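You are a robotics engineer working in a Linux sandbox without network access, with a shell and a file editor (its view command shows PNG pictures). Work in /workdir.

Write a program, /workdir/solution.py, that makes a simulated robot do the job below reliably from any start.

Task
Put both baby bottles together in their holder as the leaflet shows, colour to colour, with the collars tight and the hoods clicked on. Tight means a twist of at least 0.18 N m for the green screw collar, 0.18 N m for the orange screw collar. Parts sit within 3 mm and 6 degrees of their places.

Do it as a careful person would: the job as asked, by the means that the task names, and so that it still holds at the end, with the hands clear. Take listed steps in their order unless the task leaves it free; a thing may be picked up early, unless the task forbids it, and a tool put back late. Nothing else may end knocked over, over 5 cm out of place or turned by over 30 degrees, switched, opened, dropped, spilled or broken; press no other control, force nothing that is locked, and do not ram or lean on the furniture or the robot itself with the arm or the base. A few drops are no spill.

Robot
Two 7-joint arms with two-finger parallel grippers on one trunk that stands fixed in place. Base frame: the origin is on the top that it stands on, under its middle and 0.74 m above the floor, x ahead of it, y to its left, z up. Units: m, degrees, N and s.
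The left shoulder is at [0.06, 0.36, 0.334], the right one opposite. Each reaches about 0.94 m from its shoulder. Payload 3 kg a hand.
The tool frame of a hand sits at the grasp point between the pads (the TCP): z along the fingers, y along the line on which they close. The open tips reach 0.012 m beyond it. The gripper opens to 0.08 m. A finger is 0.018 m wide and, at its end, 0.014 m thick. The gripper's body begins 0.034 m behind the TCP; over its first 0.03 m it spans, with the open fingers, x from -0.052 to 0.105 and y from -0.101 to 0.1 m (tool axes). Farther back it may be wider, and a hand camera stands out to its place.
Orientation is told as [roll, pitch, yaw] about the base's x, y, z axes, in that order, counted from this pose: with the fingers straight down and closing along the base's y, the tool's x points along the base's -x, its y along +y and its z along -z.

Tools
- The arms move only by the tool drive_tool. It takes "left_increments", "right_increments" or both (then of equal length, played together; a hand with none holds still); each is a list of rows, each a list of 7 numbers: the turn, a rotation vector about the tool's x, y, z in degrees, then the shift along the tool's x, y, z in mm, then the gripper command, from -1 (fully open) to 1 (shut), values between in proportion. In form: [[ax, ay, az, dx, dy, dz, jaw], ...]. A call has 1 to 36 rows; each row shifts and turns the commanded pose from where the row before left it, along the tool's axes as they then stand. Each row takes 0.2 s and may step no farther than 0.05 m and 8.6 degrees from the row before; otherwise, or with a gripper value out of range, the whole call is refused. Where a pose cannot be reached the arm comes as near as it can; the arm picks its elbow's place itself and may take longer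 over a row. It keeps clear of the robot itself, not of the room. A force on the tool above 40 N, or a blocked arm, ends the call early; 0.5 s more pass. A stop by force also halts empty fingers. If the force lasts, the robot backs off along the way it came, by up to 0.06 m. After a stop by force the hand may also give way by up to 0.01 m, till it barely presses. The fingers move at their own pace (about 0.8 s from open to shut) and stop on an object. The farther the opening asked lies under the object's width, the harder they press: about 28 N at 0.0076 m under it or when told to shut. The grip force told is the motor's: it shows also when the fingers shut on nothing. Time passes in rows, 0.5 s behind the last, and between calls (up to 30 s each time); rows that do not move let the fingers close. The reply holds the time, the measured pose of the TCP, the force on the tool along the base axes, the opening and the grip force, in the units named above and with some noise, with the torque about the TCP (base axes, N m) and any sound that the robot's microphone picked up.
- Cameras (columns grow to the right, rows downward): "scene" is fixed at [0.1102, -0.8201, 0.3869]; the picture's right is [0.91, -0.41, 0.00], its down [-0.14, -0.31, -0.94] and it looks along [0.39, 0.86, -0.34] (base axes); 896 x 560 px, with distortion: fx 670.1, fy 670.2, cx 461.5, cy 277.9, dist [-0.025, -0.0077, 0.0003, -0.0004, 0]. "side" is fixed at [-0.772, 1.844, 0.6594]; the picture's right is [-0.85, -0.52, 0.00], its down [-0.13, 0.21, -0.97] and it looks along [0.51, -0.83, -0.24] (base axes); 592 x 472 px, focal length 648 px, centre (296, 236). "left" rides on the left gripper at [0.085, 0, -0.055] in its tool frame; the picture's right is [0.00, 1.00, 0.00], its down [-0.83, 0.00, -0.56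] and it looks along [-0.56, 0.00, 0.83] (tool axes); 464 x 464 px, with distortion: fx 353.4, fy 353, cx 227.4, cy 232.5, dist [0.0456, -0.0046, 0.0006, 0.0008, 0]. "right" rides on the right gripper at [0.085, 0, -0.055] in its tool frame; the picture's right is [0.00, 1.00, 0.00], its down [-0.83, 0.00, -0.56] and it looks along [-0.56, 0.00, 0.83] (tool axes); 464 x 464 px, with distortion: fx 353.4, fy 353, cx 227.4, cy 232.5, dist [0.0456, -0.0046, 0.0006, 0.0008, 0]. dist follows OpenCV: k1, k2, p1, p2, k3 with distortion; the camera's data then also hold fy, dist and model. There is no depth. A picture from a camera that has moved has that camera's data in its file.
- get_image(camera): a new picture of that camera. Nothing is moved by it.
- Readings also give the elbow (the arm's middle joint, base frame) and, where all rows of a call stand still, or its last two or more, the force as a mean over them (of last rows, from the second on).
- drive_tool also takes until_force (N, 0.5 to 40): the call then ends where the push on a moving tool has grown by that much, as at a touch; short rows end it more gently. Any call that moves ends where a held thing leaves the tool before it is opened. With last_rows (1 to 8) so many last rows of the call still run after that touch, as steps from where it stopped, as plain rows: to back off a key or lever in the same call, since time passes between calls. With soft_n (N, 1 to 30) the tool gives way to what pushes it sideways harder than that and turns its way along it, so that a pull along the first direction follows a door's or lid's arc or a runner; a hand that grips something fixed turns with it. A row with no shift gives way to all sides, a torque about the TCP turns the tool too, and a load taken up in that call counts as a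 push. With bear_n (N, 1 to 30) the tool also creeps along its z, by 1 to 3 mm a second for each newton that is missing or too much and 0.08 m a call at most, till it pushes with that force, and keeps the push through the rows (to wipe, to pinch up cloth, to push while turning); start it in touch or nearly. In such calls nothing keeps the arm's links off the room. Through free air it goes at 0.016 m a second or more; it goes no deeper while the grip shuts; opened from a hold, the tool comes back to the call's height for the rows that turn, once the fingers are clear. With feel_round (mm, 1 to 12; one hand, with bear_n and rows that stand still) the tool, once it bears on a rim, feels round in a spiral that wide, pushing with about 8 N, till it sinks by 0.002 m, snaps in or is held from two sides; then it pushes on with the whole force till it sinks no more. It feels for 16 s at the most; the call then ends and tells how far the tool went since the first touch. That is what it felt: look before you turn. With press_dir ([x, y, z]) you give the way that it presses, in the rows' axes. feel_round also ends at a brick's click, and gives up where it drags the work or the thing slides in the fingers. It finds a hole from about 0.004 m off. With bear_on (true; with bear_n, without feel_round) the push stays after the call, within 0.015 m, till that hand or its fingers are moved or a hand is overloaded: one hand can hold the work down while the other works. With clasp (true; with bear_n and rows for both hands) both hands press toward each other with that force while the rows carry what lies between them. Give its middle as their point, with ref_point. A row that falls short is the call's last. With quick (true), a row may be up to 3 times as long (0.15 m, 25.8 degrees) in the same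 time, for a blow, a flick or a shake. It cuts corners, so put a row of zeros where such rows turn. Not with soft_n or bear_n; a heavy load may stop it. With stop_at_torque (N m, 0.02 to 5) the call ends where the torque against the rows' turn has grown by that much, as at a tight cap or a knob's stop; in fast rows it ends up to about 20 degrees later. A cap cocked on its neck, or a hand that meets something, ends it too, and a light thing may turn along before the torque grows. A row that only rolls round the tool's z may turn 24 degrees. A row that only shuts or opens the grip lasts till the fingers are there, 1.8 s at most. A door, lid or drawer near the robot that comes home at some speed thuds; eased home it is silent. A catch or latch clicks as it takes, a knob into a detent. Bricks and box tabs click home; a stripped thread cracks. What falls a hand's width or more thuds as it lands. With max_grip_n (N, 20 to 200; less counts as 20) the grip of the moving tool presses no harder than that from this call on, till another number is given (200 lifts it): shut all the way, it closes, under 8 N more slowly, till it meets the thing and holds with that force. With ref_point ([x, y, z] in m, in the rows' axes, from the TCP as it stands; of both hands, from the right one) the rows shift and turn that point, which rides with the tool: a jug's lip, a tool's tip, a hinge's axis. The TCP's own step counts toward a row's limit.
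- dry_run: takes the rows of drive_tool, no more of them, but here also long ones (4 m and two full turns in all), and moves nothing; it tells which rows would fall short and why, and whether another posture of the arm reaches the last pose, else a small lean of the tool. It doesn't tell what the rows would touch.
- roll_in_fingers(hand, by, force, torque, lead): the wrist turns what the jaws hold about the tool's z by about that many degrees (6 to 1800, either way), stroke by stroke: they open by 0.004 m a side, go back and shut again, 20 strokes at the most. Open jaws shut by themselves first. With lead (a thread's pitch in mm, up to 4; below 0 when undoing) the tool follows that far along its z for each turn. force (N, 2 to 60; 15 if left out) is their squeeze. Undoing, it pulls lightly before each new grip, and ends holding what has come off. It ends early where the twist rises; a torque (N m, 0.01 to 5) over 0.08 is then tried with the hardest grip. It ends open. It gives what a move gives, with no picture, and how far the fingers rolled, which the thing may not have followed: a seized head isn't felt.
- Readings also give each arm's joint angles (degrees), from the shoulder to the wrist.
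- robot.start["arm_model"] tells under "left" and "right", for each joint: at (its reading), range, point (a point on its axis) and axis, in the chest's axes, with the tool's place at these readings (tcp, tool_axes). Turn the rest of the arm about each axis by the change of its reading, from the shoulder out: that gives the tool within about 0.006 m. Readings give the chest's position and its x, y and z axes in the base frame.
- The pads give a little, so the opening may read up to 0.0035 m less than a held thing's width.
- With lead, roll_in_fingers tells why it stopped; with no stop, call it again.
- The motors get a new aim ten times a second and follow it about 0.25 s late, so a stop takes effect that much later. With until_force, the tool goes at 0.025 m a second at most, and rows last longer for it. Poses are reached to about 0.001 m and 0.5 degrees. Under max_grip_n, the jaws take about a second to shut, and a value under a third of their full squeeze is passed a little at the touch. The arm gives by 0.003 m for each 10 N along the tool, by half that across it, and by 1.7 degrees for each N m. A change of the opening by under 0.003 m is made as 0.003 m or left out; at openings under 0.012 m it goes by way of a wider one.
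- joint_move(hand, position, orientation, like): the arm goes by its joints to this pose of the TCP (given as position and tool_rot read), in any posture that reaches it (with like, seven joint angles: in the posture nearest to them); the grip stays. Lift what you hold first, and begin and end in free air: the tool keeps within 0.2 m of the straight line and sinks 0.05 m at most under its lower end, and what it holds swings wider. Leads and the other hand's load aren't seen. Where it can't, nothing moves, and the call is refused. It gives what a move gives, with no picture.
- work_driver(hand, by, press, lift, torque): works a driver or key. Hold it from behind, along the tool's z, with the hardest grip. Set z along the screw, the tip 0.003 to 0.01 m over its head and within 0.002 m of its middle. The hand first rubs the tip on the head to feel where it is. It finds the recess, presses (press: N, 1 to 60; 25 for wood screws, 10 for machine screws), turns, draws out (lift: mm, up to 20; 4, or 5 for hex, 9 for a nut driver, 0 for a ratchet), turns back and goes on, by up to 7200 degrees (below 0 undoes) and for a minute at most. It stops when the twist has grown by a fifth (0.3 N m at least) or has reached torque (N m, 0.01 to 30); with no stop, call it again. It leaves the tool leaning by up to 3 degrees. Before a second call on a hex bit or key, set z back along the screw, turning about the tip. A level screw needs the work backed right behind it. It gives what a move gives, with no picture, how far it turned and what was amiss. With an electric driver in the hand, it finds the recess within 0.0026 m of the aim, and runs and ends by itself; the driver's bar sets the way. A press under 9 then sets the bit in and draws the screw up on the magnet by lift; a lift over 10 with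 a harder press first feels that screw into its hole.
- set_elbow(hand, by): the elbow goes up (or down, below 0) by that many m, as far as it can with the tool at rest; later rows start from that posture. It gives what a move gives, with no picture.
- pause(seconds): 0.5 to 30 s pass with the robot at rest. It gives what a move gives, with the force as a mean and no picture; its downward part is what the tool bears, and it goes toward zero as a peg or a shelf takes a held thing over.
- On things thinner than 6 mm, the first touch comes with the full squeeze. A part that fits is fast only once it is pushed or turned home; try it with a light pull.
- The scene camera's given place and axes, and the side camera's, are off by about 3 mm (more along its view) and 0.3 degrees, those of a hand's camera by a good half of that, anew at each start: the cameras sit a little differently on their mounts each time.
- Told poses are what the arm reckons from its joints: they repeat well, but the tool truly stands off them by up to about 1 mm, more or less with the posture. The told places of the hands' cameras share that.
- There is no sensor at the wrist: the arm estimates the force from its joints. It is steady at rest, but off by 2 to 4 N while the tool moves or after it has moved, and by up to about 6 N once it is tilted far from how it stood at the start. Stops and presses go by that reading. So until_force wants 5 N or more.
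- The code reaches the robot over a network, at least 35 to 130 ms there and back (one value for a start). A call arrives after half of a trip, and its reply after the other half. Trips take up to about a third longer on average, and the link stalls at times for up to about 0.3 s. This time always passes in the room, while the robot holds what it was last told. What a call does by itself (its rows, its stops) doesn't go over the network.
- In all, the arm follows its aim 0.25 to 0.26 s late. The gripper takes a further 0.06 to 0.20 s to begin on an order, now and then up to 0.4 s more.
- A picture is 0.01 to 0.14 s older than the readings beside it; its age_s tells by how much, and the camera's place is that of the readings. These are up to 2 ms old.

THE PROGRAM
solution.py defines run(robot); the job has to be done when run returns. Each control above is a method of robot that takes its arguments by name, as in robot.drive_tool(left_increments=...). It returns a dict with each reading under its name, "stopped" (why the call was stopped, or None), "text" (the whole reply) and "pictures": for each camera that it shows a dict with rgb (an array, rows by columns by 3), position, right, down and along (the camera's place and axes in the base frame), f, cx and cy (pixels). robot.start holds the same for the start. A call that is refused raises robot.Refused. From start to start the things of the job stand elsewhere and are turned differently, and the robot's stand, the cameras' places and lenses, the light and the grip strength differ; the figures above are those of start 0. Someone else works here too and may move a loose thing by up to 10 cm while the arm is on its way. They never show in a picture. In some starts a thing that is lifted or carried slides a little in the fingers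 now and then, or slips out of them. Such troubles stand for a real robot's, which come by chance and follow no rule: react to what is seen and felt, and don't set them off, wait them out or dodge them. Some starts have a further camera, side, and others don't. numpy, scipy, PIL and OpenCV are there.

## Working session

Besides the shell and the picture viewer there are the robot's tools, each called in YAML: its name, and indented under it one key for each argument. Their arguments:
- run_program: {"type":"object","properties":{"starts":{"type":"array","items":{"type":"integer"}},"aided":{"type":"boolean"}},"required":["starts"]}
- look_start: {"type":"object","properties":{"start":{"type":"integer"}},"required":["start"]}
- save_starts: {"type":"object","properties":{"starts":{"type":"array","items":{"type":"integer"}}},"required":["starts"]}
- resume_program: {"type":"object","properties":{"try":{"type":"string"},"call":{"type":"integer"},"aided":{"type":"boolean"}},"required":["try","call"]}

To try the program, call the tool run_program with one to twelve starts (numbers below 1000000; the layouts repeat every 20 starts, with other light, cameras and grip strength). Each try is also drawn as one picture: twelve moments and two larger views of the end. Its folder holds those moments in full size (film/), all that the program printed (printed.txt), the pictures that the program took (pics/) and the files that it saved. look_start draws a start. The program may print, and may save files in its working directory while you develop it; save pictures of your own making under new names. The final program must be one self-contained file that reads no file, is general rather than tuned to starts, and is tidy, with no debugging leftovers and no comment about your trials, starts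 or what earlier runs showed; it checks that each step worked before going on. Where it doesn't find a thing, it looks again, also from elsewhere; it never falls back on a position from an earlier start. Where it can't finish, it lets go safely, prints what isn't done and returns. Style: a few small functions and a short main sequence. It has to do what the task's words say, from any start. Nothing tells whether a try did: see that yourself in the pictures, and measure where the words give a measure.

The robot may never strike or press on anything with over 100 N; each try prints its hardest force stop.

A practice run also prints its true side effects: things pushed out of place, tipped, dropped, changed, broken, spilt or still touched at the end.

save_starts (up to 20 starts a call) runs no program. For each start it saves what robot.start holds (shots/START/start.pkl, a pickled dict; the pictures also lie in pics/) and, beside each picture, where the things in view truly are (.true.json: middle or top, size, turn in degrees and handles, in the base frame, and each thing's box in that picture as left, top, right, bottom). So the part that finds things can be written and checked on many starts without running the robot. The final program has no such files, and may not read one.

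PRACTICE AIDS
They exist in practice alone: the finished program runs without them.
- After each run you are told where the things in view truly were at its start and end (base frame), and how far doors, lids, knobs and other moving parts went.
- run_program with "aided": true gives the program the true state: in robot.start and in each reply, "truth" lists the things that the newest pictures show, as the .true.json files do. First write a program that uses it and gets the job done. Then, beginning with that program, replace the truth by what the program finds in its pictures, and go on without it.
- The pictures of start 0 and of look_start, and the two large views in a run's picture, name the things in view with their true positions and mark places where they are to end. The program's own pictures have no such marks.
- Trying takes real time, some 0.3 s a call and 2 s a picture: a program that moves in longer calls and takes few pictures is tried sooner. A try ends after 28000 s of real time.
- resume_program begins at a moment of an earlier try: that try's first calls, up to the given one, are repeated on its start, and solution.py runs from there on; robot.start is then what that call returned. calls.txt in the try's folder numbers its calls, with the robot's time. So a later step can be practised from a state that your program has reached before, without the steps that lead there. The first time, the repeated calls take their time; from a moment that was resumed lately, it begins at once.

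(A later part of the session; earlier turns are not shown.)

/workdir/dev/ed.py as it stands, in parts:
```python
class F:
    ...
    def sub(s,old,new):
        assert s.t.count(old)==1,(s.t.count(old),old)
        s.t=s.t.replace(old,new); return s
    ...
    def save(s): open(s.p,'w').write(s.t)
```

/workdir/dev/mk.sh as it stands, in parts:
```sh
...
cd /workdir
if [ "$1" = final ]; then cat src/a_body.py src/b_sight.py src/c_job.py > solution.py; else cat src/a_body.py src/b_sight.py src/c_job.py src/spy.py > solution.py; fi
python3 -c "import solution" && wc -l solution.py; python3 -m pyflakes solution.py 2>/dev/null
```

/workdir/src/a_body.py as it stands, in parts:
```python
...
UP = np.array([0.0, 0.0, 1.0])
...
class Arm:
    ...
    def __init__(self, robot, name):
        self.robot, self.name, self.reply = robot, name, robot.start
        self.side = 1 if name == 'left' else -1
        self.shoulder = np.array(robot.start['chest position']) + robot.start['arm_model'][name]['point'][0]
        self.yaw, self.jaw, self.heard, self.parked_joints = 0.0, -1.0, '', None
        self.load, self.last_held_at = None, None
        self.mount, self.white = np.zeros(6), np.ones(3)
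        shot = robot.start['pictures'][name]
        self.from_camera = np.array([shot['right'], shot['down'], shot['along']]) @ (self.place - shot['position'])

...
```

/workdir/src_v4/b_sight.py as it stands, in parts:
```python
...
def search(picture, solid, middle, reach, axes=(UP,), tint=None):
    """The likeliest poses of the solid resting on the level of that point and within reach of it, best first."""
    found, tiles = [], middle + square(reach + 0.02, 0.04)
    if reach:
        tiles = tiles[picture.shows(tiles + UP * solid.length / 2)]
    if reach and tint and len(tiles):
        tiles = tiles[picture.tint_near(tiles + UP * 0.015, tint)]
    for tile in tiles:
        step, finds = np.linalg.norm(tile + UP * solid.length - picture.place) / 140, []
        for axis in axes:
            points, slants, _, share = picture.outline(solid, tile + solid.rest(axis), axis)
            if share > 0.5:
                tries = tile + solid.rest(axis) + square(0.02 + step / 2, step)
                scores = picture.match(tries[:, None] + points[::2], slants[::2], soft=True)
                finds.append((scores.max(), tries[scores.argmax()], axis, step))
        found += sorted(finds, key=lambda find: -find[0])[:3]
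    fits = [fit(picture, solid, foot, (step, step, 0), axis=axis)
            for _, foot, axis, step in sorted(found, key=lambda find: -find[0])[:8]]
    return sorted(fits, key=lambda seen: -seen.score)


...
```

```bash
cd /workdir && cat src/c_job.py
```

```text
# ---------------------------------------------------------------- the parts and what is known of them

# profile: radius and height         tint: none for its bottle's colour   sure: the least match that counts
# lies: its tilts at rest if fallen  tips: its height at the fingertips   opening, width: the jaws before and on it
# leans: those that suit the hand    seat: its foot's height when fitted  fall: how far above that it is let go
# slack: how much earlier it may touch down
Kind = namedtuple('Kind', 'profile tint sure lies tips opening width leans seat fall slack')
KINDS = {
    'bottle': Kind(
        profile=[(0, 0), (24.5, 0), (26, 1.5), (26, 88), (19, 102.5), (19, 116), (16.8, 116), (16.8, 102), (21, 86),
                 (21, 3), (0, 3)],
        tint=None, sure=0.36, lies=(90, 15), tips=0.073, opening=0.072, width=0.051, leans=(0, 10),
        seat=0.009, fall=0.0, slack=0.028),
    'tube': Kind(
        profile=[(0, 0), (3.8, 0), (3.8, 68.5), (15.7, 82.5), (15.7, 88.5), (19, 88.5), (19, 90.5), (7, 90.5),
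                 (7, 102.5), (5.2, 104), (0, 104)],
        tint='blue', sure=0.3, lies=(80, 15), tips=0.092, opening=0.036, width=0.013, leans=(0, 10),
        seat=0.0375, fall=0.0, slack=0.014),
    'ring': Kind(
        profile=[(8.3, 0), (19, 0), (19, 4.5), (8.3, 4.5)],
        tint='white', sure=0.48, lies=(15,), tips=-0.003, opening=0.056, width=0.0373, leans=(0, 10),
        seat=0.1283, fall=0.004, slack=0.004),
    'teat': Kind(
        profile=[(0, 0), (19, 0), (19, 2), (13.5, 2), (13.8, 9), (12.8, 16), (9.2, 22), (5.5, 28), (5.5, 34),
                 (3.4, 37), (0, 38)],
        tint='amber', sure=0.4, lies=(113, 15), tips=0.0055, opening=0.05, width=0.021, leans=(0, 30, 45),
        seat=0.133, fall=0.0095, slack=0.012),
    'collar': Kind(
        profile=[(20, 0), (25.8, 0), (25.8, 15), (23.5, 15), (21.7, 25), (14, 25), (14, 23), (20, 23)],
        tint=None, sure=0.46, lies=(179, 112, 90, 15), tips=0.006, opening=0.07, width=0.051, leans=(0, 30, 45),
        seat=0.1195, fall=0.0, slack=0.015),
    'hood': Kind(
        profile=[(0, 0), (27, 0), (27, 23.5), (24, 37), (15.7, 48.6), (0, 48.6)],
        tint=None, sure=0.46, lies=(102, 90, 179, 15), tips=0.009, opening=0.072, width=0.0535, leans=(0, 30, 45),
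        seat=0.1285, fall=0.0, slack=0.006),
}
SOLIDS = {name: Solid(kind.profile) for name, kind in KINDS.items()}
COLOURS = ('green', 'orange')
CUP = [(0, 8.6), (0, 7), (30.8, 7), (30.8, 8.6), (31.5, 40), (28.6, 40), (27.5, 8.6)]
CUP_SPACING, TRAY_HALF_SIZE = 0.11, np.array([0.137, 0.147])
TRAY_FLOOR, RING_POST, PLATE = 0.004, 0.013, 0.009
TIGHT_SEAT, CLICKED_SEAT, COLLAR_GRIP, BOTTLE_GRIP = 0.112, 0.1275, 0.141, 0.09
TIGHT_TWIST, TWIST_MARGIN = 0.18, 0.22
TRUNK = (0, 0, 0.06, 1.0)
AHEAD = 0.36  # searches begin this far in front of the robot
TRIES = 20

# What a hand holds: from the grasp point to its foot in the tool's axes, the lean at which it is upright,
# and how often it may still be tried on the stack in this grip.
Load = namedtuple('Load', 'part hang lean tries')


class Job:
    """What is known of the room. A part is a colour and the name of a kind; a stack is a cup with what is in it."""

    def __init__(self, robot):
        self.arms = [Arm(robot, 'left'), Arm(robot, 'right')]
        self.hands, self.cups, self.trays = {}, {}, {}
        self.loose, self.strayed = {}, set()
        self.fitted = {colour: {} for colour in COLOURS}
        self.fixtures = [TRUNK]
        self.setbacks = 0

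    def other(self, arm):
        return self.arms[arm is self.arms[0]]

    def holder(self):
        return np.mean(list(self.cups.values()), axis=0)

    def profiles(self, colour):
        return [np.array(CUP)] + [np.add(KINDS[name].profile, (0, z * 1000)) for name, z in self.fitted[colour].items()]

    def top(self, colour):
        return np.vstack(self.profiles(colour))[:, 1].max() / 1000

    def highest(self):
        return max(map(self.top, COLOURS))

    def things(self, *but):
        """Loose parts and stacks as posts, but for the parts and the colours' stacks named."""
        posts = [posts_of(KINDS[part[1]].profile, seen.foot, seen.axis)
                 for part, seen in self.loose.items() if part not in but]
        posts += [posts_of(profile, cup) for colour, cup in self.cups.items() if colour not in but
                  for profile in self.profiles(colour)]
        return sum(posts, [])

    def plate(self):
        return [(x, y, 0.046, PLATE) for x, y, _ in np.linspace(*self.cups.values(), 5)]

    def obstacles(self, *but):
        return np.array(self.things(*but) + self.plate() + self.fixtures)

    def ground(self, xy):
        """The height of the holder's plate, a tray's floor or the table at that spot."""
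        if any(apart(xy, post) < post[2] for post in self.plate()):
            return PLATE
        offsets = [np.abs(axes @ (xy - middle)[:2]) for middle, axes in self.trays.values()]
        return TRAY_FLOOR if any((offset < TRAY_HALF_SIZE + 0.003).all() for offset in offsets) else 0.0

    def way(self, arm, goal):
        """The way to the goal over all that stands near it, with room for what the hand holds."""
        here = arm.pose
        if apart(here.place, goal.place) < 0.008 and abs(here.yaw - goal.yaw) + abs(here.lean - goal.lean) < 5:
            return [goal]
        line, leans = np.linspace(here.place, goal.place, 12), (here.lean, goal.lean)
        sweep = 0.13 + 0.003 * np.abs(leans).max()
        tops = [top for x, y, _, top in self.things() if np.hypot(line[:, 0] - x, line[:, 1] - y).min() < sweep]
        hang = max(FINGERTIP, -min(map(body_height, leans)), np.linalg.norm(arm.load.hang) if arm.load else 0)
        height = max(tops + [0.045]) + hang + 0.025
        return [raised(pose, max(height, pose.place[2])) for pose in (here, goal)] + [goal]


def best_pose(job, arm, choices, jaws, but, way):
    """Of poses with their costs, a cheap one that comes easy to the arm and is clear and in reach all along its way.

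    After setbacks the costs are shaken up, so that the same pose is not tried for ever.
    """
    posts, options, dice = job.obstacles(*but), [], np.random.default_rng(job.setbacks)

    def gap_at(pose):
        return min(clearance(pose, jaws, posts), wrist_clearance(pose, arm.shoulder, posts))

    for cost, pose in choices:
        stretch = apart(pose.place + tilted(pose.lean, pose.yaw) * 0.19, arm.shoulder)
        off_the_table = pose.place[2] + body_height(pose.lean) > TRAY_FLOOR + 0.002
        if stretch > 0.2 and off_the_table and (gap := gap_at(pose)) > 0.0005:
            cost += abs(pose.yaw - arm.natural_yaw(pose.place)) / 100
            cost += 40 * max(0, 0.32 - stretch) + 300 * max(0, 0.015 - gap)
            options.append((cost + dice.random() * min(job.setbacks / 4, 1.5), pose))
    for _, pose in sorted(options, key=lambda option: option[0])[:80]:
        stops = way(pose)
        passed = (between(a, b, share) for a, b in zip(stops, stops[1:]) for share in (0.2, 0.4, 0.6, 0.8, 1))
        if all(gap_at(there) > 0 for there in passed) and arm.reaches(*stops):
            return pose
    raise Setback('no clear way for the hand')


# ---------------------------------------------------------------- finding things

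def overviews(job, arm, *targets):
    """Pictures from well above each target and then from around the first, each with the spot it is aimed at."""
    if not arm.load:
        arm.set_jaws(FULL_OPENING)
    for x, y, _ in [*targets, *(targets[0] + heading(turn) * 0.15 for turn in (180, 90, -90, 0))]:
        target = np.array([np.clip(x, 0.16, 0.44), y, 0.0])
        for yaw in np.roll([0, -45, 45], job.setbacks // 3) * arm.side:
            way = job.way(arm, Pose(target - axes_of(yaw, 30) @ (CAMERA_AT + CAMERA_ALONG * 0.42), yaw, 30))
            if arm.reaches(*way):
                arm.move(*way)
                yield arm.look(), target
                break


def convincing(seen, part, share=1.0, tint=0.4):
    """Whether edges and colour are those of the part; share scales the match that is asked for."""
    colour, name = part
    return seen.score > KINDS[name].sure * share and tinted(seen, KINDS[name].tint or colour) > tint


def resting_axes(name, tilts):
    """Upright, and all round at each of these tilts."""
    size = max(SOLIDS[name].length, 0.045)
    counts = [int(np.sin(np.radians(tilt)) * size * 450) + 1 for tilt in tilts]
    return [UP] + [tilted(tilt, 360 * k / count) for tilt, count in zip(tilts, counts) for k in range(count)]


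def refined(picture, solid, seen):
    """A fallen part's pose fitted more closely; it may also be propped up on something."""
    if 45 < angle(seen.axis, UP) < 170:
        seen = fit(picture, solid, seen.foot, (0.002, 0.002, 0), tilt=4, axis=seen.axis, pull=0.004)
    propped = fit(picture, solid, seen.foot, (0.002, 0.002, 0.004), tilt=5, axis=seen.axis, pull=0.004)
    above_ground = propped.foot[2] > solid.rest(propped.axis)[2] - 0.002
    return propped if propped.score > seen.score + 0.06 and above_ground else seen


def best_sighting(job, picture, part, candidates, share=1.0):
    """The best candidate that is convincing and in a free place."""
    if part in job.strayed:
        candidates = [refined(picture, SOLIDS[part[1]], seen) for seen in candidates]
    taken = [seen.foot for other, seen in job.loose.items() if other != part] + list(job.cups.values())
    free = [seen for seen in candidates if seen.foot[2] > 0.03 or all(apart(seen.foot, foot) > 0.02 for foot in taken)]
    return max((seen for seen in free if convincing(seen, part, share)), default=None,
               key=lambda seen: seen.score + 0.4 * seen.shown - 0.06 * (4 < angle(seen.axis, UP) < 45))


def search_fallen(job, picture, part, middle, reach):
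    """Poses of a part that may lie in any way on the level of that point, among the things whose places are known."""
    colour, name = part
    for x, y, radius, top in job.things(part):
        picture.erase(np.vstack([at((x, y), 0) + around(radius + 0.001, ALL_ROUND, z) for z in (0.005, top)]))
    return search(picture, SOLIDS[name], middle, reach, resting_axes(name, KINDS[name].lies),
                  KINDS[name].tint or colour)


def spot_on_stack(job, picture, part):
    """The part, if it is seen lying askew on its stack."""
    colour, name = part
    levels = [at(job.cups[colour], KINDS[name].seat + lift) for lift in (0, 0.007, 0.014)]
    finds = [search(picture, SOLIDS[name], level, 0, resting_axes(name, (12, 25)))[:2] for level in levels]
    return best_sighting(job, picture, part, sum(finds, []))


def find_part(job, arm, part, near):
    """Looks for a part from above, first near that place and then all over the table."""
    job.strayed.add(part)
    job.loose.pop(part, None)
    places = [near, job.trays[arm.name][0], job.holder(), job.trays[job.other(arm).name][0]]
    for picture, middle in overviews(job, arm, *places):
        seen = best_sighting(job, picture, part, search_fallen(job, picture, part, at(middle, TRAY_FLOOR), 0.24))
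        if seen:
            job.loose[part] = seen
            return
    raise Trouble(f'the {" ".join(part)} is not to be seen anywhere')


def spot_stacks(job, picture, colour, near):
    """Where that colour's stack may stand about that place."""
    return [seen for seen in search(picture, Solid(*job.profiles(colour)), near, 0.2)
            if seen.score > 0.3 and tinted(seen, colour) > 0.12 and (colour == 'green' or tinted(seen, 'green') < 0.12)]


def find_stacks(job, arm, near):
    """Looks for both stacks from above; gives the picture that showed them."""
    for picture, middle in overviews(job, arm, near):
        pairs = [(a, b) for a, b in product(*(spot_stacks(job, picture, colour, middle) for colour in COLOURS))
                 if abs(apart(a.foot, b.foot) - CUP_SPACING) < 0.008]
        if pairs:
            best = max(pairs, key=lambda pair: pair[0].score + pair[1].score)
            job.cups = {colour: seen.foot for colour, seen in zip(COLOURS, best)}
            return picture
    raise Trouble('the holder is not to be seen')


def see_stack(job, arm, picture, colour):
    """Notes where the stack's top is; if the stack has gone from its place, finds it and asks for a new try."""
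    profiles = job.profiles(colour)
    for seen in search(picture, Solid(*profiles), job.cups[colour], 0)[:1]:
        if seen.score > 0.28 and apart(seen.foot, job.cups[colour]) < 0.012:
            job.cups[colour] = fit(picture, Solid(*profiles, shown=1), seen.foot, (0.001, 0.001, 0), pull=0.004).foot
            return job.cups[colour]
    find_stacks(job, arm, job.cups[colour])
    raise Setback('the bottle was not where it had been')


def set_up_camera(job, arm):
    """Finds the holder, and from it the camera's white and how it sits on the hand; gives the view from above."""
    above = find_stacks(job, arm, np.array([AHEAD, 0.0, 0.0]))
    cups, pictures = list(job.cups.values()), [above]
    plate = above.colours(np.vstack([cup + around(0.04, ALL_ROUND, PLATE) for cup in cups])) * arm.white
    white = np.median(plate[plate.min(axis=1) >= np.median(plate.min(axis=1))], axis=0)
    for turn in (-90, 0, 90):
        pose = Pose(at(job.holder(), 0.2), arm.natural_yaw(job.holder()) + turn, 0)
        arm.move(pose)
        arm.move(pose)  # takes up what the long move fell short by
        pictures.append(arm.look())
    mount, cups, agreeing = calibrate(pictures, Solid(CUP), cups)
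    if agreeing < 5:
        raise Setback('the views of the holder do not agree')
    above.rgb *= np.float32(arm.white * white.mean() / white)
    arm.mount, arm.white, job.cups = mount, white / white.mean(), dict(zip(COLOURS, cups))
    return above


def note_leaflet(job, picture):
    """Beyond the holder, the leaflet slopes up from where the table's colour gives way to paper."""
    xs = np.arange(max(cup[0] for cup in job.cups.values()) + 0.02, 0.68, 0.002)
    table = np.array(list(product(xs, np.arange(-0.1, 0.1, 0.005), [0.0])))
    depth = np.percentile(hue_and_depth(picture.colours(table))[1].reshape(len(xs), -1), 75, axis=1)
    foot = xs[8 + np.argmax(np.convolve(depth, [-1] * 8 + [1] * 8, 'valid'))]
    job.fixtures += [(foot + 0.015 + 0.72 * z, y, 0.02, z + 0.02)
                     for y, z in product(np.arange(-0.24, 0.25, 0.02), np.arange(0, 0.26, 0.02))]


def note_tray(job, arm, socket, post):
    """A tray's rim, from the socket of its tube and the post of its ring."""
    across = (socket - post)[:2] / apart(socket, post)
    axes = np.array([np.array([across[1], -across[0]]) * np.sign(across[1]), across])
    middle, ticks = at(socket[:2] - axes[0] * 0.06, 0), np.linspace(-1, 1, 37)
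    rim = np.array([*product((1, -1), ticks), *product(ticks, (1, -1))])
    job.fixtures += [(*xy, 0.005, 0.016) for xy in middle[:2] + rim * TRAY_HALF_SIZE @ axes]
    job.fixtures += [(*socket[:2], 0.009, 0.044), (*post[:2], 0.007, 0.0175)]
    job.trays[arm.name] = middle, axes
< truncated lines 285-418 >
...rm.holds() or (load.tries and not as_planned):
        raise Setback('the grip missed')
    del job.loose[part]
    arm.load, arm.heard = load, ''
    arm.move(shifted(arm.pose, UP * 0.05), step=0.015)


def fetch(job, arm, part):
    """Comes down on the part by steps, looking at each, and takes it; looks anew if there is no way to it."""
    kind, planned = KINDS[part[1]], job.loose[part]
    top = max(post[3] for post in posts_of(kind.profile, planned.foot, planned.axis))
    but = [part, part[0]] if top > 0.125 else [part]

    def approach(pose):
        return job.way(arm, raised(pose, max(top + 0.045, pose.place[2] + 0.04, 0.09)))

    try:
        pose = best_pose(job, arm, grasp_choices(job, arm, part), (kind.width, kind.opening), but,
                         lambda pose: approach(pose) + [pose])
    except Setback:
        find_part(job, arm, part, planned.foot)
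        raise
    arm.set_jaws(kind.opening)
    arm.move(*approach(pose))
    for wide, lowest in ((True, top + 0.022), (False, 0)):
        follow(job, arm, part, wide)
        goal = off_the_ground(job, carried_along(pose, planned, job.loose[part]))
        if not arm.move(raised(goal, max(goal.place[2], lowest)), step=0.01, until_force=10):
            raise Setback('the fingers met something')
    take_hold(job, arm, part, pose._replace(place=follow(job, arm, part, False).tool))


def set_down(job, arm):
    """Puts the held part on a free spot of its tray, as nearly upright as the hand can turn it."""
    part, posts, (_, lean, height) = arm.load.part, job.obstacles(), standing(arm.load)
    kind, middle = KINDS[part[1]], arm.load.hang + UP @ axes_of(0, arm.load.lean) * SOLIDS[part[1]].length / 2
    spots = job.trays[arm.name][0] + square(0.1, 0.025)
    rooms = [room_at(spot, posts) for spot in spots]
    choices = [(-40 * rooms[k], Pose(at(spots[k] - axes_of(yaw, lean) @ middle, height), yaw, lean))
               for k in np.argsort(rooms)[-12:] if rooms[k] > 0.03 for yaw in arm.yaws(spots[k])[::2]]

    def approach(pose):
        return job.way(arm, shifted(pose, UP * 0.02))

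    pose = best_pose(job, arm, choices, (kind.width, kind.opening), [], lambda pose: approach(pose) + [pose])
    arm.move(*approach(pose), step=0.025)
    arm.settle(shifted(pose, UP * 0.02))
    arm.move(shifted(pose, -UP * 0.002), step=0.005, until_force=8)
    arm.load, job.loose[part] = None, Sighting(at(arm.place + arm.axes @ middle, TRAY_FLOOR))
    job.strayed.add(part)
    arm.grip(kind.opening, max_grip_n=FULL_GRIP)
    arm.move(shifted(arm.pose, UP * 0.06), step=0.012)


# ---------------------------------------------------------------- putting a part on

def see_load(arm, picture):
    """From the grasp point to the held part's foot, which may have slid down; the part is then masked."""
    name = arm.load.part[1]
    foot, play, tilt = picture.tool + arm.axes @ arm.load.hang, 0.0008, 2
    slides = [0] if name in ('bottle', 'teat') else np.arange(0, 0.02, 0.004)
    if name == 'bottle':
        by_its_neck = arm.read('width') < 0.046
        foot, play, tilt = foot - UP * 0.024 * by_its_neck, 0.0003, 0
    fits = [fit(picture, SOLIDS[name], foot - UP * slide, (play, play, 0.0025), tilt, pull=0.006) for slide in slides]
    seen = max(fits, key=lambda seen: seen.score - 0.04 * (seen is not fits[0]))
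    if seen.score > KINDS[name].sure * 0.9:
        foot = seen.foot
    picture.cover(foot + np.vstack([around(radius + 0.002, ALL_ROUND, z) for radius, z in SOLIDS[name].profiles[0]]))
    return foot - picture.tool


def peek_shift(kind, lean, hang, gap):
    """How far ahead the hand must be for its camera to see past the held part to a target so far below."""
    behind, _, height = axes_of(180, lean) @ CAMERA_AT + UP * hang
    radius, spread = max(radius for radius, z in kind.profile if z < 3) / 1000, 1 + gap / height
    return max(behind + 0.038 - (behind - radius) * spread, behind - 0.4 * height * spread)


def carry(job, arm):
    """Takes the held part over its stack; gives the pose for each height of the part's foot."""
    (colour, name), lean = arm.load.part, arm.load.lean
    kind, hang, can_peek = KINDS[name], -(axes_of(0, lean) @ arm.load.hang)[2], -8 < lean < 53
    level = max(job.top(colour) + 0.03, job.highest() + 0.023)
    shift = peek_shift(kind, lean, hang, level - job.top(colour) + 0.01) if can_peek else 0

    def approach(pose):
        return job.way(arm, shifted(raised(pose, level + hang), heading(pose.yaw) * shift))

    def aim(z):
        return pose._replace(place=at(target, z) - offset)

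    seat = at(job.cups[colour], kind.seat + kind.fall + hang)
    pose = best_pose(job, arm, [(0, Pose(seat, yaw, lean)) for yaw in arm.yaws(seat)], (kind.width, kind.width + 0.012),
                     [colour], lambda pose: approach(pose) + [raised(pose, level + hang), pose])
    arm.move(*approach(pose), step=0.025)
    picture = arm.look()
    offset = see_load(arm, picture)
    target = see_stack(job, arm, picture, colour) if can_peek else job.cups[colour]
    arm.move(aim(level), step=0.02)
    return aim


def lower(job, arm, aim):
    """Lowers the held part to its seat and lets go of it."""
    colour, name = arm.load.part
    kind, top = KINDS[name], job.top(colour)
    arm.settle(aim(top + 0.008))
    long_way = name != 'bottle' and top > kind.seat + 0.03
    if long_way and arm.move(aim(kind.seat + 0.022), step=0.005, until_force=9):
        arm.settle(aim(kind.seat + 0.022))
    arm.move(aim(kind.seat + kind.fall - 0.0005), step=0.005, until_force=9)
    if arm.place[2] > aim(kind.seat + kind.fall + kind.slack).place[2] and 'snap' not in arm.heard:
        raise Setback('the part does not go down to its seat')
    arm.load = None
    arm.grip(kind.width + (0.011 if name == 'teat' else 0.008), max_grip_n=FULL_GRIP)
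    arm.move(raised(arm.pose, max(kind.seat + SOLIDS[name].length + 0.018, arm.place[2] + 0.005)), step=0.012)


def see_seated(job, arm, part, seat):
    """Notes the part at that height and tells if it sits there level and in line; looks from two sides if need be."""
    colour, name = part
    job.fitted[colour][name] = seat
    profiles, pose, natural = job.profiles(colour), arm.pose, arm.natural_yaw(job.cups[colour])
    solid = Solid(*(profile - (0, seat * 1000) for profile in profiles[-2:]), shown=1)
    yaw = pose.yaw if apart(pose.place, job.cups[colour]) < 0.02 else natural
    over = at(job.cups[colour], max(job.top(colour) + 0.045, job.highest() + 0.02))
    arm.set_jaws(FULL_OPENING)
    for turn in (0, np.copysign(60, natural - yaw)):
        arm.move(*job.way(arm, Pose(over, yaw + turn, np.clip(pose.lean, 0, 45))))
        picture = arm.look()
        below = fit(picture, Solid(*profiles), job.cups[colour], (0.002, 0.002, 0)).foot
        seen = fit(picture, solid, at(below, seat), (0.0012, 0.0012, 0.003), tilt=2.5, pull=0.004)
        down = abs(seen.foot[2] - seat) < (0.005 if name == 'teat' else 0.003)
        if convincing(seen, part, 0.8, 0.56) and down and angle(seen.axis, UP) < 5 and apart(seen.foot, below) < 0.004:
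            job.cups[colour] = at(seen.foot, 0)
            return True
    return False


def put_on(job, arm, part):
    """Brings a part to its seat from wherever it is: loose, in the hand, or lost on the way."""
    colour, name = part
    if part in job.loose:
        fetch(job, arm, part)
    if arm.load and not arm.load.tries:
        set_down(job, arm)
        raise Setback('the part has to be taken anew')
    if arm.load:
        arm.load = arm.load._replace(tries=arm.load.tries - 1)
        lower(job, arm, carry(job, arm))
    if not see_seated(job, arm, part, KINDS[name].seat):
        del job.fitted[colour][name]
        job.strayed.add(part)
        if seen := spot_on_stack(job, arm.look(), part):
            job.loose[part] = seen
        else:
            find_part(job, arm, part, arm.last_held_at)
        raise Setback('the part does not sit right')


# ---------------------------------------------------------------- tightening and clicking

def plan_hold(job, colour):
    """The arm that can hold the bottle from the side, and its way there from above."""
    cup, posts, options = job.cups[colour], job.obstacles(colour), []
    for arm, turn in product(job.arms, range(65, 181, 5)):
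        yaw = -arm.side * turn
        pose = Pose(at(cup, BOTTLE_GRIP) + tilted(-65, yaw) * 0.007, yaw, -65)
        back = shifted(pose, -heading(yaw) * 0.02)
        gap = min(clearance(there, [0.075], posts[posts[:, 3] > 0.02]) for there in (pose, back))
        if gap > 0.002:
            way = [Pose(at(cup, 0.26), yaw, 0), raised(back, 0.27), raised(back, 0.19), back, pose]
            options.append((abs(turn - 105) / 20000 - min(gap, 0.02), arm, way))
    for _, arm, way in sorted(options, key=lambda option: option[0]):
        if arm.reaches(*way):
            return arm, way
    raise Setback('no way to hold the bottle')


def twist(turner, holder, start):
    """Turns the collar stroke by stroke until both hands feel that it is tight.

    The fingers grip only its narrow top once it is down; the strokes before that tell what the arm reads when free.
    """
    twists, free = [], [0.0]
    for _ in range(32):
        before = turner.reply[f'{holder.name}_torque'][2]
        turner.drive([STILL + [1]] + [[0, 0, 15, 0, 0, 0.2, 1]] * 4, max_grip_n=TURNING_GRIP)
        own, held = turner.read('torque')[2], before - turner.reply[f'{holder.name}_torque'][2]
        if turner.read('width') < 0.049:
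            twists.append((own - np.median(free) + held) / 2)
        else:
            twists.append(0.0)
            free.append(own)
        if any(sum(twists[-count:]) > TIGHT_TWIST * count + TWIST_MARGIN for count in (1, 2, 3, 4)):
            return
        turner.drive([STILL + [turner.jaw]] + [[0, 0, -20, 0, 0, -0.8 / 3, turner.jaw]] * 3)
        if np.linalg.norm(turner.place - start.place) > 0.0012:
            turner.settle(start)
    raise Setback('the collar does not get tight')


def screw_down(job, turner, holder, colour, yaw):
    """Comes down round the collar of the held bottle, tightens it and leaves."""
    turner.set_jaws(0.06)
    turner.move(Pose(at(job.cups[colour], 0.28), yaw, 0), Pose(at(job.cups[colour], 0.215), yaw, 0))
    try:
        start = Pose(at(see_stack(job, turner, turner.look(), colour), COLLAR_GRIP), yaw, 0)
        turner.settle(raised(start, 0.185))
        if not turner.move(start, step=0.005, until_force=12):
            raise Setback('the fingers met something')
        twist(turner, holder, start)
    finally:
        turner.grip(0.06, max_grip_n=FULL_GRIP)
        turner.move(raised(turner.pose, 0.22), step=0.02)
        turner.park()


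def tighten(job, _, part):
    """One hand holds the bottle while the other screws the collar down."""
    colour = part[0]
    for arm in job.arms:
        arm.park()
    (holder, way), planned = plan_hold(job, colour), job.cups[colour]
    holder.set_jaws(0.075)
    holder.move(way[0])
    cup = see_stack(job, holder, holder.look(), colour)
    over, leaning, lowered, beside, holding = (shifted(pose, cup - planned) for pose in way)
    holder.move(leaning, lowered)
    try:
        if not (holder.move(beside, step=0.01, until_force=12) and holder.move(holding, step=0.005, until_force=12)):
            raise Setback('the holding hand met something')
        if abs(holder.grip(0, max_grip_n=FULL_GRIP) - KINDS['bottle'].width) > 0.004:
            raise Setback('the grip missed the bottle')
        screw_down(job, job.other(holder), holder, colour, holding.yaw + 180 * holder.side + 30)
    finally:
        holder.grip(0.06)
        holder.grip(0.075)
        holder.move(shifted(holder.pose, beside.place - holding.place), step=0.01)
        holder.move(leaning, step=0.03)
        holder.move(over, Pose(at(cup, 0.215), holder.natural_yaw(cup), 0))
    down = see_seated(job, holder, part, TIGHT_SEAT)
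    holder.park()
    if not down:
        raise Setback('the collar is not down')


def click(job, arm, part):
    """Presses the hood down with shut fingers, harder each time, until it is heard to snap."""
    colour, top = part[0], job.top(part[0]) + FINGERTIP
    place = at(job.cups[colour], top)
    choices = [(lean / 50, Pose(place, yaw, lean)) for yaw, lean in product(arm.yaws(place), (0, 10, 20))]
    pose = best_pose(job, arm, choices, [0], [colour], lambda pose: [raised(pose, top + 0.04), pose])
    arm.move(*job.way(arm, raised(pose, top + 0.04)))
    pose = pose._replace(place=see_stack(job, arm, arm.look(), colour))
    arm.grip(0)
    for force in (27, 32, 36):
        arm.settle(raised(pose, top + 0.008))
        arm.move(raised(pose, top - 0.015), step=0.002, until_force=force)
        if 'snap' in arm.heard:
            break
    arm.move(raised(pose, top + 0.03))
    arm.grip(FULL_OPENING)
    if not see_seated(job, arm, part, CLICKED_SEAT) or 'snap' not in arm.heard:
        raise Setback('the hood has not clicked on')


# ---------------------------------------------------------------- the job

STEPS = [(put_on, 'bottle'), (put_on, 'tube'), (put_on, 'ring'), (put_on, 'teat'), (put_on, 'collar'),
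         (tighten, 'collar'), (put_on, 'hood'), (click, 'hood')]


def back_off(job, arm):
    """Straight up out of whatever the hand is in, with nothing but its load."""
    if not arm.load:
        arm.grip(arm.read('width') + 0.012 * (arm.read('grip_force') > 3), max_grip_n=FULL_GRIP)
    hang = np.linalg.norm(arm.load.hang) if arm.load else FINGERTIP
    near = [top for x, y, _, top in job.things() if apart((x, y), arm.place) < 0.04]
    arm.move(raised(arm.pose, max(arm.place[2], max(near, default=0.05) + hang + 0.025)), step=0.015)


def persist(job, arm, step, *arguments):
    """Does a step, trying it again after setbacks."""
    for setbacks in range(TRIES):
        job.setbacks = setbacks
        try:
            return step(job, arm, *arguments)
        except Setback:
            with suppress(Setback):
                back_off(job, arm)
            if setbacks == TRIES - 1:
                raise


def give_up(job, trouble, todo):
    """Sets down what is held, clears the hands and tells what is left."""
    for arm in job.arms:
        with suppress(Trouble, arm.robot.Refused):
            if arm.load:
                set_down(job, arm)
        with suppress(Trouble, arm.robot.Refused):
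            arm.park()
    left = (f'{step.__name__.replace("_", " ")} the {colour} {name}' for step, (colour, name) in todo)
    print(f'Stopped: {trouble}. Not done: {"; ".join(left)}.')


def run(robot):
    job = Job(robot)
    todo = [(step, (colour, name)) for step, name in STEPS for colour in COLOURS]
    try:
        survey(job)
        while todo:
            step, part = todo[0]
            arm = job.hands[part[0]]
            persist(job, arm, step, part)
            arm.park()
            todo.pop(0)
    except (Trouble, robot.Refused) as trouble:
        give_up(job, trouble, todo)
```

```bash
cd /workdir && sed -n 280,425p src/c_job.py
```

```text
    middle, ticks = at(socket[:2] - axes[0] * 0.06, 0), np.linspace(-1, 1, 37)
    rim = np.array([*product((1, -1), ticks), *product(ticks, (1, -1))])
    job.fixtures += [(*xy, 0.005, 0.016) for xy in middle[:2] + rim * TRAY_HALF_SIZE @ axes]
    job.fixtures += [(*socket[:2], 0.009, 0.044), (*post[:2], 0.007, 0.0175)]
    job.trays[arm.name] = middle, axes


def spot_kind(picture, name, near, side):
    """Where a part of that kind and of either colour may stand on that side."""
    finds = search(picture, SOLIDS[name], at(near, RING_POST if name == 'ring' else TRAY_FLOOR), 0.22)
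    return [seen for seen in finds
            if seen.foot[1] * side > 0.1 and any(convincing(seen, (colour, name)) for colour in COLOURS)]


def find_set(job, arm):
    """Finds the six parts of the bottle on that arm's side."""
    found, missing = {}, list(KINDS)
    for picture, middle in overviews(job, arm, np.array([AHEAD, arm.shoulder[1], 0.0])):
        finds = [(seen, name) for name in missing for seen in spot_kind(picture, name, middle, arm.side)]
        feet = [seen.foot for seen in found.values()] + [seen.foot for seen, _ in finds]
        centre = np.median(feet or [middle], axis=0)
        for seen, name in sorted(finds, key=lambda find: KINDS[find[1]].sure - find[0].score):
            free = (all(apart(seen.foot, other.foot) > 0.03 for other in found.values())
                    and all(apart(seen.foot, cup) > 0.05 for cup in job.cups.values()))
            if name in missing and free and apart(seen.foot, centre) < 0.22:
                found[name] = seen
                missing.remove(name)
        if not missing:
            colour = max(COLOURS, key=lambda colour: tinted(found['bottle'], colour))
            job.hands[colour] = arm
            job.loose.update({(colour, name): seen for name, seen in found.items()})
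            note_tray(job, arm, found['tube'].foot, found['ring'].foot)
            return
    raise Trouble(f'not to be seen on the {arm.name}: {", ".join(missing)}')


def survey(job):
    """Each hand finds the holder and the parts on its side."""
    for arm in job.arms:
        arm.park()
    for arm in job.arms:
        above = persist(job, arm, set_up_camera)
        find_set(job, arm)
        arm.park()
    note_leaflet(job, above)
    if len(job.hands) < len(COLOURS):
        raise Trouble('there is not one set of each colour')


# ---------------------------------------------------------------- taking a part

def off_the_ground(job, pose, lift=0.0):
    return raised(pose, max(pose.place[2], job.ground(pose.place) + finger_reach(pose.lean) + 0.001) + lift)


def grasp_pose(job, part, yaw, lean, lift=0.0, lower_down=0.0):
    """The fingertips as far down the loose part as they may go, with the palm clear and the tips off the ground."""
    seen, back = job.loose[part], tilted(lean, yaw)
    (radii, heights), slant = SOLIDS[part[1]].profiles[0].T, angle(seen.axis, back)
    height = KINDS[part[1]].tips + finger_reach(slant) - lower_down
    towards_palm = (heights - height) * (seen.axis @ back) + radii * np.sin(np.radians(slant))
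    place = seen.foot + seen.axis * height + back * max(0, towards_palm.max() - PALM)
    return off_the_ground(job, Pose(place, yaw, lean), lift)


def carried_along(pose, was, seen):
    """A grasp that was planned for one sighting of a part, moved with the part to another."""
    return shifted(pose, seen.foot - was.foot + (seen.axis - was.axis) * ((pose.place - was.foot) @ was.axis))


def load_of(part, seen, pose):
    """What the hand holds once it has shut on the part in that pose, which turns the part square to the jaws."""
    axis, foot = np.array([seen.axis, seen.foot - pose.place]) @ axes_of(pose.yaw, pose.lean)
    height, squared = -foot @ axis, unit(axis * [1, 0, 1])
    lean = bearing([-squared[2], squared[0]])
    ready = angle(seen.axis, UP) < 8 or (part[1] == 'tube' and abs(lean) < 83 and height > KINDS['tube'].tips)
    return Load(part, (foot + (axis - squared) * height) * [1, 0, 1], lean, 3 if ready else 0)


def standing(load):
    """The cost, the hand's lean and its height for setting the part down so that it is likeliest to stand."""
    name, options = load.part[1], []
    steady = bearing([SOLIDS[name].length / 2, SOLIDS[name].profiles[0][1, 0]]) - 12
    for lean in range(-80, 86, 5):
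        tilt = abs(lean - load.lean)
        rest = TRAY_FLOOR + SOLIDS[name].rest(tilted(tilt, 0))[2] - (axes_of(0, lean) @ load.hang)[2]
        fall = max(0, TRAY_FLOOR + 0.004 - body_height(lean) - rest)
        cost = tilt / 40 if tilt < steady else 10 + abs(tilt - KINDS[name].lies[0]) / 40
        options.append((cost + abs(lean - 10) / 100 + fall * (60 if name == 'collar' else 1000), lean, rest + fall))
    return min(options)


def grasp_choices(job, arm, part):
    """Poses with their costs; a fallen part is taken across its axis, best so that the hand can turn it up."""
    seen, leans = job.loose[part], KINDS[part[1]].leans
    if angle(seen.axis, UP) < 8:
        return [(lean / 50 + 3 * (lean not in leans), grasp_pose(job, part, yaw, lean))
                for yaw, lean in product(arm.yaws(seen.foot), (0, 10, 30, 45, 55) if part in job.strayed else leans)]
    yaws = arm.yaws(seen.foot) + (bearing(seen.axis) - arm.natural_yaw(seen.foot) + 5) % 10 - 5
    skews = {yaw: skew for yaw in yaws if (skew := abs(seen.axis @ heading(yaw + 90))) < 0.36}
    spots, choices = (0, 0.045, 0.065) if SOLIDS[part[1]].length > 0.1 else [0], []
    for yaw, lean, lift, lower_down in product(skews, (-25, -15, 0, 10, 20, 30, 45, 55), (0, 0.004, 0.008), spots):
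        pose = grasp_pose(job, part, yaw, lean, lift, lower_down)
        load, off_axis = load_of(part, seen, pose), np.linalg.norm(np.cross(pose.place - seen.foot, seen.axis))
        if off_axis < 0.012:
            cost = abs(load.lean - 20) / 40 if load.tries else standing(load)[0]
            choices.append((cost + 300 * max(lift, off_axis) + 6 * skews[yaw] + 50 * lower_down, pose))
    return choices


def follow(job, arm, part, wide):
    """Looks at the part again and notes its place; asks for a new try if that is not as the grasp was planned."""
    picture, was, solid = arm.look(), job.loose[part], SOLIDS[part[1]]
    middle, strayed = was.foot - solid.rest(was.axis), part in job.strayed
    candidates = search(picture, solid, middle, 0, [was.axis])
    if wide and not strayed:
        candidates += search(picture, solid, middle, 0.11)
    elif wide and middle[2] < 0.1:
        middle = at(middle, job.ground(middle))
        candidates = search(picture, solid, middle, 0, [was.axis]) + search_fallen(job, picture, part, middle, 0.06)
    if not wide and not candidates:
        return picture
    seen = best_sighting(job, picture, part, candidates, 1 if wide else 0.75)
    if seen:
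        job.loose[part] = seen
    elif wide:
        find_part(job, arm, part, was.foot)
    leeway = 0.007 if wide or strayed else 0.002
    if not seen or apart(seen.foot, was.foot) > leeway or angle(seen.axis, was.axis) > 7:
        raise Setback('the part was not where it had been')
    return picture


def take_hold(job, arm, part, pose):
    """Shuts the jaws on the part, the soft teat and the thin hood gently, and lifts it."""
    name, width, load = part[1], KINDS[part[1]].width, load_of(part, job.loose[part], pose)
    opening = arm.grip(width - 0.0025 if name == 'hood' else 0, max_grip_n=SOFT_GRIP if name == 'teat' else FULL_GRIP)
    as_planned = abs(opening - width) < (0.008 if name == 'teat' else 0.004)
    if not arm.holds() or (load.tries and not as_planned):
        raise Setback('the grip missed')
    del job.loose[part]
    arm.load, arm.heard = load, ''
    arm.move(shifted(arm.pose, UP * 0.05), step=0.015)


def fetch(job, arm, part):
```

```bash
cd /workdir && dev/drops.sh 035 170 | head -220; cat dev/ed.py
```

```text
S41 
  67 DROP o-bottle: slip found(93/100 0.70) 
  END [('green', 'tube', 422, -33.0, 0), ('green', 'ring', 341, -114.8, 0)]
S51 
  257 DROP o-collar: slip found(3/0 0.66) got(0>0) OK 
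  END ok
S52 
  179 g-teat: moved moved got(0>0) OK 
  218 DROP o-teat: slip found(117/91 0.54 ERR248) found(126/91 0.48 ERR244) NOWAY@234 found(133/91 0.54 ERR232) NOWAY@239 found(21/91 0.49 ERR221) NOWAY@244 found(22/91 0
  484 g-hood: moved moved found(0/0 0.75) moved got(30>33) OK 
  543 DROP o-hood: slip found(1/0 0.70) got(30>30) OK 
  END ok
S53 
  183 DROP g-teat: slip found(113/114 0.72) got(-25>90) down(60) moved got(0>1) OK 
  END ok
S54 
  46 DROP g-bottle: slip found(85/101 0.47) moved got(0>-100) down(-10) moved got(10>100) down(10) moved got(0>90) down(85) got(0>0) OK 
  211 DROP o-tube: slip found(0/0 0.59) got(0>0) OK found(15/33 0.57) 
  254 g-ring: moved found(24/33 0.69) moved moved got(0>-32) down(-25) got(0>0) OK 
  321 DROP o-ring: slip found(0/32 0.67) found(23/32 0.66) moved found(0/32 0.59) moved found(15/32 0.63) moved found(17/32 0.65) moved found(23/32 0.65) moved found(23/3
  539 DROP o-collar: slip found(0/0 0.70) got(45>45) OK 
  END ok
S55 
  69 DROP o-bottle: slip found(81/65 0.54 ERR16) found(80/65 0.54 ERR16) moved moved found(84/65 0.51 ERR16) NOWAY@98 moved found(83/65 0.53 ERR16) NOWAY@108 moved found(
  Stopped: no clear way for the hand. Not done: put on the orange bottle; put on t 
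  END [('green', 'tube', 408, -33.0, 0), ('green', 'ring', 327, -114.8, 0)]
S56 
  134 DROP g-ring: slip found(0/180 0.80) got(10>10) OK askew@236 
  236 o-teat: got(30>15) down(15) got(0>2) OK 
  END [('green', 'ring', 2, 0.3, 180)]
S57 
  69 DROP o-bottle: slip found(0/0 0.49) got(0>0) OK 
  169 DROP g-ring: slip found(0/0 0.82) got(10>11) OK 
  235 DROP g-teat: slip found(113/114 0.63) got(-25>89) down(60) moved got(0>2) OK 
  350 DROP o-collar: slip found(179/180 0.63) got(-25>155) down(-25) moved got(20>-159) down(20) moved got(55>-125) down(-75) moved got(30>31) OK 
  584 DROP g-hood: slip found(179/180 0.60) got(-25>156) down(55) moved got(55>167) down(60) moved got(45>-67) down(-35) moved got(0>0) OK 
  END ok
class F:
    def __init__(s,name): s.p='/workdir/src/'+name; s.t=open(s.p).read()
    def sub(s,old,new):
        assert s.t.count(old)==1,(s.t.count(old),old)
        s.t=s.t.replace(old,new); return s
    def block(s,start,end,new):
        a=s.t.index(start); b=s.t.index(end,a+1); s.t=s.t[:a]+new+s.t[b:]; return s
    def save(s): open(s.p,'w').write(s.t)
```

```bash
cd /workdir && tail -40 runs/035_start41/notes.txt | cut -c1-220; tail -25 runs/035_start41/printed.txt | cut -c1-200; tail -12 runs/035_start41/calls.txt | cut -c1-200; ls runs/035_start41 runs/035_start41/pics | head -60
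```

```text
75 t117 on stack ('orange', 'bottle') None
78 t124 found again ('orange', 'bottle') [ 0.2473 -0.2257  0.03  ] tilt 93 to -87 score 0.70 err [-1.7 -0.7 -4. ] true tilt 100
78 t124 !! Setback in put_on ('put_on', ('orange', 'bottle')) the part does not sit right
112 t159  follow [ 0.249  -0.2249  0.032 ] tilt 98 to -88 score 0.65 err [-0.   0.1 -2. ] true tilt 100
114 t182  follow [ 0.2488 -0.2247  0.032 ] tilt 98 to -88 score 0.60 err [-0.2  0.3 -2. ] true tilt 100
Traceback (most recent call last):
  File "solution.py", line 1526, in run
    _run(spy)
    ~~~~^^^^^
  File "solution.py", line 1272, in run
    persist(job, arm, step, part)
    ~~~~~~~^^^^^^^^^^^^^^^^^^^^^^
  File "solution.py", line 1244, in persist
    return step(job, arm, *arguments)
  File "solution.py", line 1417, in outer
    r = inner(*a, **k)
  File "solution.py", line 1100, in put_on
    fetch(job, arm, part)
    ~~~~~^^^^^^^^^^^^^^^^
  File "solution.py", line 1417, in outer
    r = inner(*a, **k)
  File "solution.py", line 985, in fetch
    take_hold(job, arm, part, pose._replace(place=follow(job, arm, part, False).tool))
                                                  ~~~~~~^^^^^^^^^^^^^^^^^^^^^^^
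  File "solution.py", line 1417, in outer
    r = inner(*a, **k)
  File "solution.py", line 932, in follow
    candidates = search(picture, solid, middle, 0, [was.axis])
  File "solution.py", line 507, in search
    scores = picture.match(tries[:, None] + points[::2], slants[::2], soft=True)
  File "solution.py", line 467, in match
    edges = sample(self.soft_edges if soft else self.edges, self.pixels(points))
  File "solution.py", line 374, in sample
    return cv2.remap(image, np.atleast_3d(pixels).astype(np.float32), None, cv2.INTER_LINEAR)
           ~~~~~~~~~^^^^^^^^^^^^^^^^^^^^^^^^^^^^^^^^^^^^^^^^^^^^^^^^^^^^^^^^^^^^^^^^^^^^^^^^^
cv2.error: OpenCV(4.12.0) /io/opencv/modules/imgproc/src/imgwarp.cpp:1713: error: (-215:Assertion failed) dst.cols < SHRT_MAX && dst.rows < SHRT_MAX && src.cols < SHRT_MAX && src.rows < SHRT_MAX in function 'remap'


END green [('bottle', 0, 0.0, 0), ('tube', 422, -33.0, 0), ('ring', 341, -114.8, 0), ('teat', 322, -128.0, 0), ('collar', 407, -107.5, 0), ('hood', 492, -122.8, 0)]
END orange [('bottle', 294, -33.0, 100), ('tube', 417, -33.0, 0), ('ring', 336, -114.8, 0), ('teat', 317, -128.0, 0), ('collar', 402, -107.5, 0), ('hood', 487, -122.8, 0)]
s[::2], slants[::2], soft=True)
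  File "solution.py", line 467, in match
    edges = sample(self.soft_edges if soft else self.edges, self.pixels(points))
  File "solution.py", line 374, in sample
    return cv2.remap(image, np.atleast_3d(pixels).astype(np.float32), None, cv2.INTER_LINEAR)
           ~~~~~~~~~^^^^^^^^^^^^^^^^^^^^^^^^^^^^^^^^^^^^^^^^^^^^^^^^^^^^^^^^^^^^^^^^^^^^^^^^^
cv2.error: OpenCV(4.12.0) /io/opencv/modules/imgproc/src/imgwarp.cpp:1713: error: (-215:Assertion failed) dst.cols < SHRT_MAX && dst.rows < SHRT_MAX && src.cols < SHRT_MAX && src.rows < SHRT_MAX in fu



106 155.0 s dry_run
107 155.1 s dry_run
108 155.2 s dry_run
109 155.3 s dry_run
110 155.5 s dry_run
111 159.3 s drive_tool
112 159.4 s get_image
113 182.1 s drive_tool
114 182.2 s get_image
115 184.7 s drive_tool
116 184.8 s get_image
117 185.8 s get_image
runs/035_start41:
calls.txt
film
film.png
log.pkl
notes.txt
pics
printed.txt
solution.py
wall.pkl

runs/035_start41/pics:
000_left.json
000_left.png
000_right.json
000_right.png
000_scene.json
000_scene.png
000_side.json
000_side.png
006_left.json
006_left.png
010_left.json
010_left.png
014_left.json
014_left.png
017_left.json
017_left.png
021_left.json
021_left.png
026_right.json
026_right.png
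030_right.json
030_right.png
034_right.json
034_right.png
037_right.json
037_right.png
043_right.json
043_right.png
048_left.json
048_left.png
050_left.json
050_left.png
053_left.json
053_left.png
060_left.json
060_left.png
069_left.json
069_left.png
074_right.json
074_right.png
076_right.json
076_right.png
078_right.json
078_right.png
089_right.json
089_right.png
092_right.json
092_right.png
```

```bash
cd /workdir && dev/drops.sh 035 900 | grep -A6 -E "^S5[24]" | cut -c1-900
```

```text
S52 
  179 g-teat: moved moved got(0>0) OK 
  218 DROP o-teat: slip found(117/91 0.54 ERR248) found(126/91 0.48 ERR244) NOWAY@234 found(133/91 0.54 ERR232) NOWAY@239 found(21/91 0.49 ERR221) NOWAY@244 found(22/91 0.49 ERR221) NOWAY@249 found(22/91 0.52 ERR220) NOWAY@254 found(103/91 0.48) NOWAY@259 moved got(55>-35) down(-30) got(30>30) OK 
  484 g-hood: moved moved found(0/0 0.75) moved got(30>33) OK 
  543 DROP o-hood: slip found(1/0 0.70) got(30>30) OK 
  END ok
S53 
--
S54 
  46 DROP g-bottle: slip found(85/101 0.47) moved got(0>-100) down(-10) moved got(10>100) down(10) moved got(0>90) down(85) got(0>0) OK 
  211 DROP o-tube: slip found(0/0 0.59) got(0>0) OK found(15/33 0.57) 
  254 g-ring: moved found(24/33 0.69) moved moved got(0>-32) down(-25) got(0>0) OK 
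  321 DROP o-ring: slip found(0/32 0.67) found(23/32 0.66) moved found(0/32 0.59) moved found(15/32 0.63) moved found(17/32 0.65) moved found(23/32 0.65) moved found(23/32 0.63) moved found(22/32 0.64) moved found(22/32 0.66) moved moved moved got(0>-32) down(-30) got(10>11) OK 
  539 DROP o-collar: slip found(0/0 0.70) got(45>45) OK 
  END ok
```

```bash
cd /workdir && cp -r src src_v5 && python3 - <<'E'
import sys; sys.path.insert(0,'dev')
from ed import F
F('b_sight.py').sub("step, finds = np.linalg.norm(tile + UP * solid.length - picture.place) / 140, []",
 "step, finds = max(np.linalg.norm(tile + UP * solid.length - picture.place), 0.07) / 140, []").save()
F('a_body.py').sub("self.load, self.last_held_at = None, None","self.load, self.last_held_at = None, self.place").save()
F('c_job.py').sub("tint='white', sure=0.48, lies=(15,),","tint='white', sure=0.48, lies=(15, 31),")\
 .sub("    except (Trouble, robot.Refused) as trouble:\n","    except Exception as trouble:\n").save()
E
dev/mk.sh; grep -n "_DROP_RATE" src/spy.py; sed -n 1,60p src/spy.py
```

```text
1533 solution.py
5:_SPY, _JOB, _DROPS, _DROP_RATE = [], [], {}, 0.2
248:    _DROPS.update({(c, n): dice.random() for c in COLOURS for n in KINDS if dice.random() < _DROP_RATE})

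# ================================================================ practice only
import pickle as _pickle, time as _time
NAMES = {'bottle': 'baby bottle', 'tube': 'vent tube', 'ring': 'vent ring', 'teat': 'bottle teat', 'collar': 'screw collar', 'hood': 'teat hood'}
_SPY, _JOB, _DROPS, _DROP_RATE = [], [], {}, 0.2
_say = print


def print(*a):
    with open('notes.txt', 'a') as f:
        _say(*a, file=f)


def note(*what):
    spy = _SPY[0]
    print('%d t%.0f' % (spy.calls, spy.t), *[np.round(w, 4) if isinstance(w, np.ndarray) else w for w in what])


def _kind(t):
    n = t['name']
    for k, v in NAMES.items():
        if n.endswith(v):
            return k
    return 'holder' if 'holder' in n else n.split()[0] + 'tray' if 'bottle tray' in n else None


class Spy:
    def __init__(self, robot):
        self._r, self.start, self.Refused = robot, robot.start, robot.Refused
        self.calls, self.t, self.last, self.log, self.label, self.known, self.rel = 0, 0, robot.start, [], None, {}, {}
        self.wall, self.moves = [], 0
        _SPY[:] = [self]
        self.track(robot.start)

    def __getattr__(self, name):
        def call(**kw):
            w0 = _time.time()
            r = getattr(self._r, name)(**kw)
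            self.wall.append((name, w0, _time.time() - w0, r.get('t', self.t) - self.t))
            self.calls += 1
            if 'left_position' in r:
                self.last, self.t = r, r['t']
            if r.get('stopped') and 'until_force' not in kw or 'left the tool' in str(r.get('stopped')):
                print('%d   stop:' % self.calls, r['stopped'][:90])
            if r.get('heard'):
                print('%d   heard:' % self.calls, r['heard'])
            self.track(r)
            if name == 'get_image':
                pic = r['pictures'][kw['camera']]
                arm = _JOB[0].arms[kw['camera'] == 'right'] if _JOB and kw['camera'] != 'scene' else None
                self.log.append(dict(**(dict(mount=arm.mount, white=arm.white, load=tuple(arm.load[:3]) if arm.load else None, cups=dict(_JOB[0].cups), loose={k: v and tuple(v[:3]) for k, v in _JOB[0].loose.items()}, strayed=set(_JOB[0].strayed), trays=dict(_JOB[0].trays), fitted={c: dict(v) for c, v in _JOB[0].fitted.items()}) if arm else {}), call=self.calls, label=self.label, camera=kw['camera'], pic={k: v for k, v in pic.items() if k != 'rgb'},
                                     truth={k: dict(v) for k, v in self.known.items()}, seen=list(self.seen),
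                                     arm={k: v for k, v in self.last.items() if k.startswith(('left', 'right'))}))
            return r
        return call

    def track(self, r):
        self.seen = []
        for t in r.get('truth', []):
            k = _kind(t)
```

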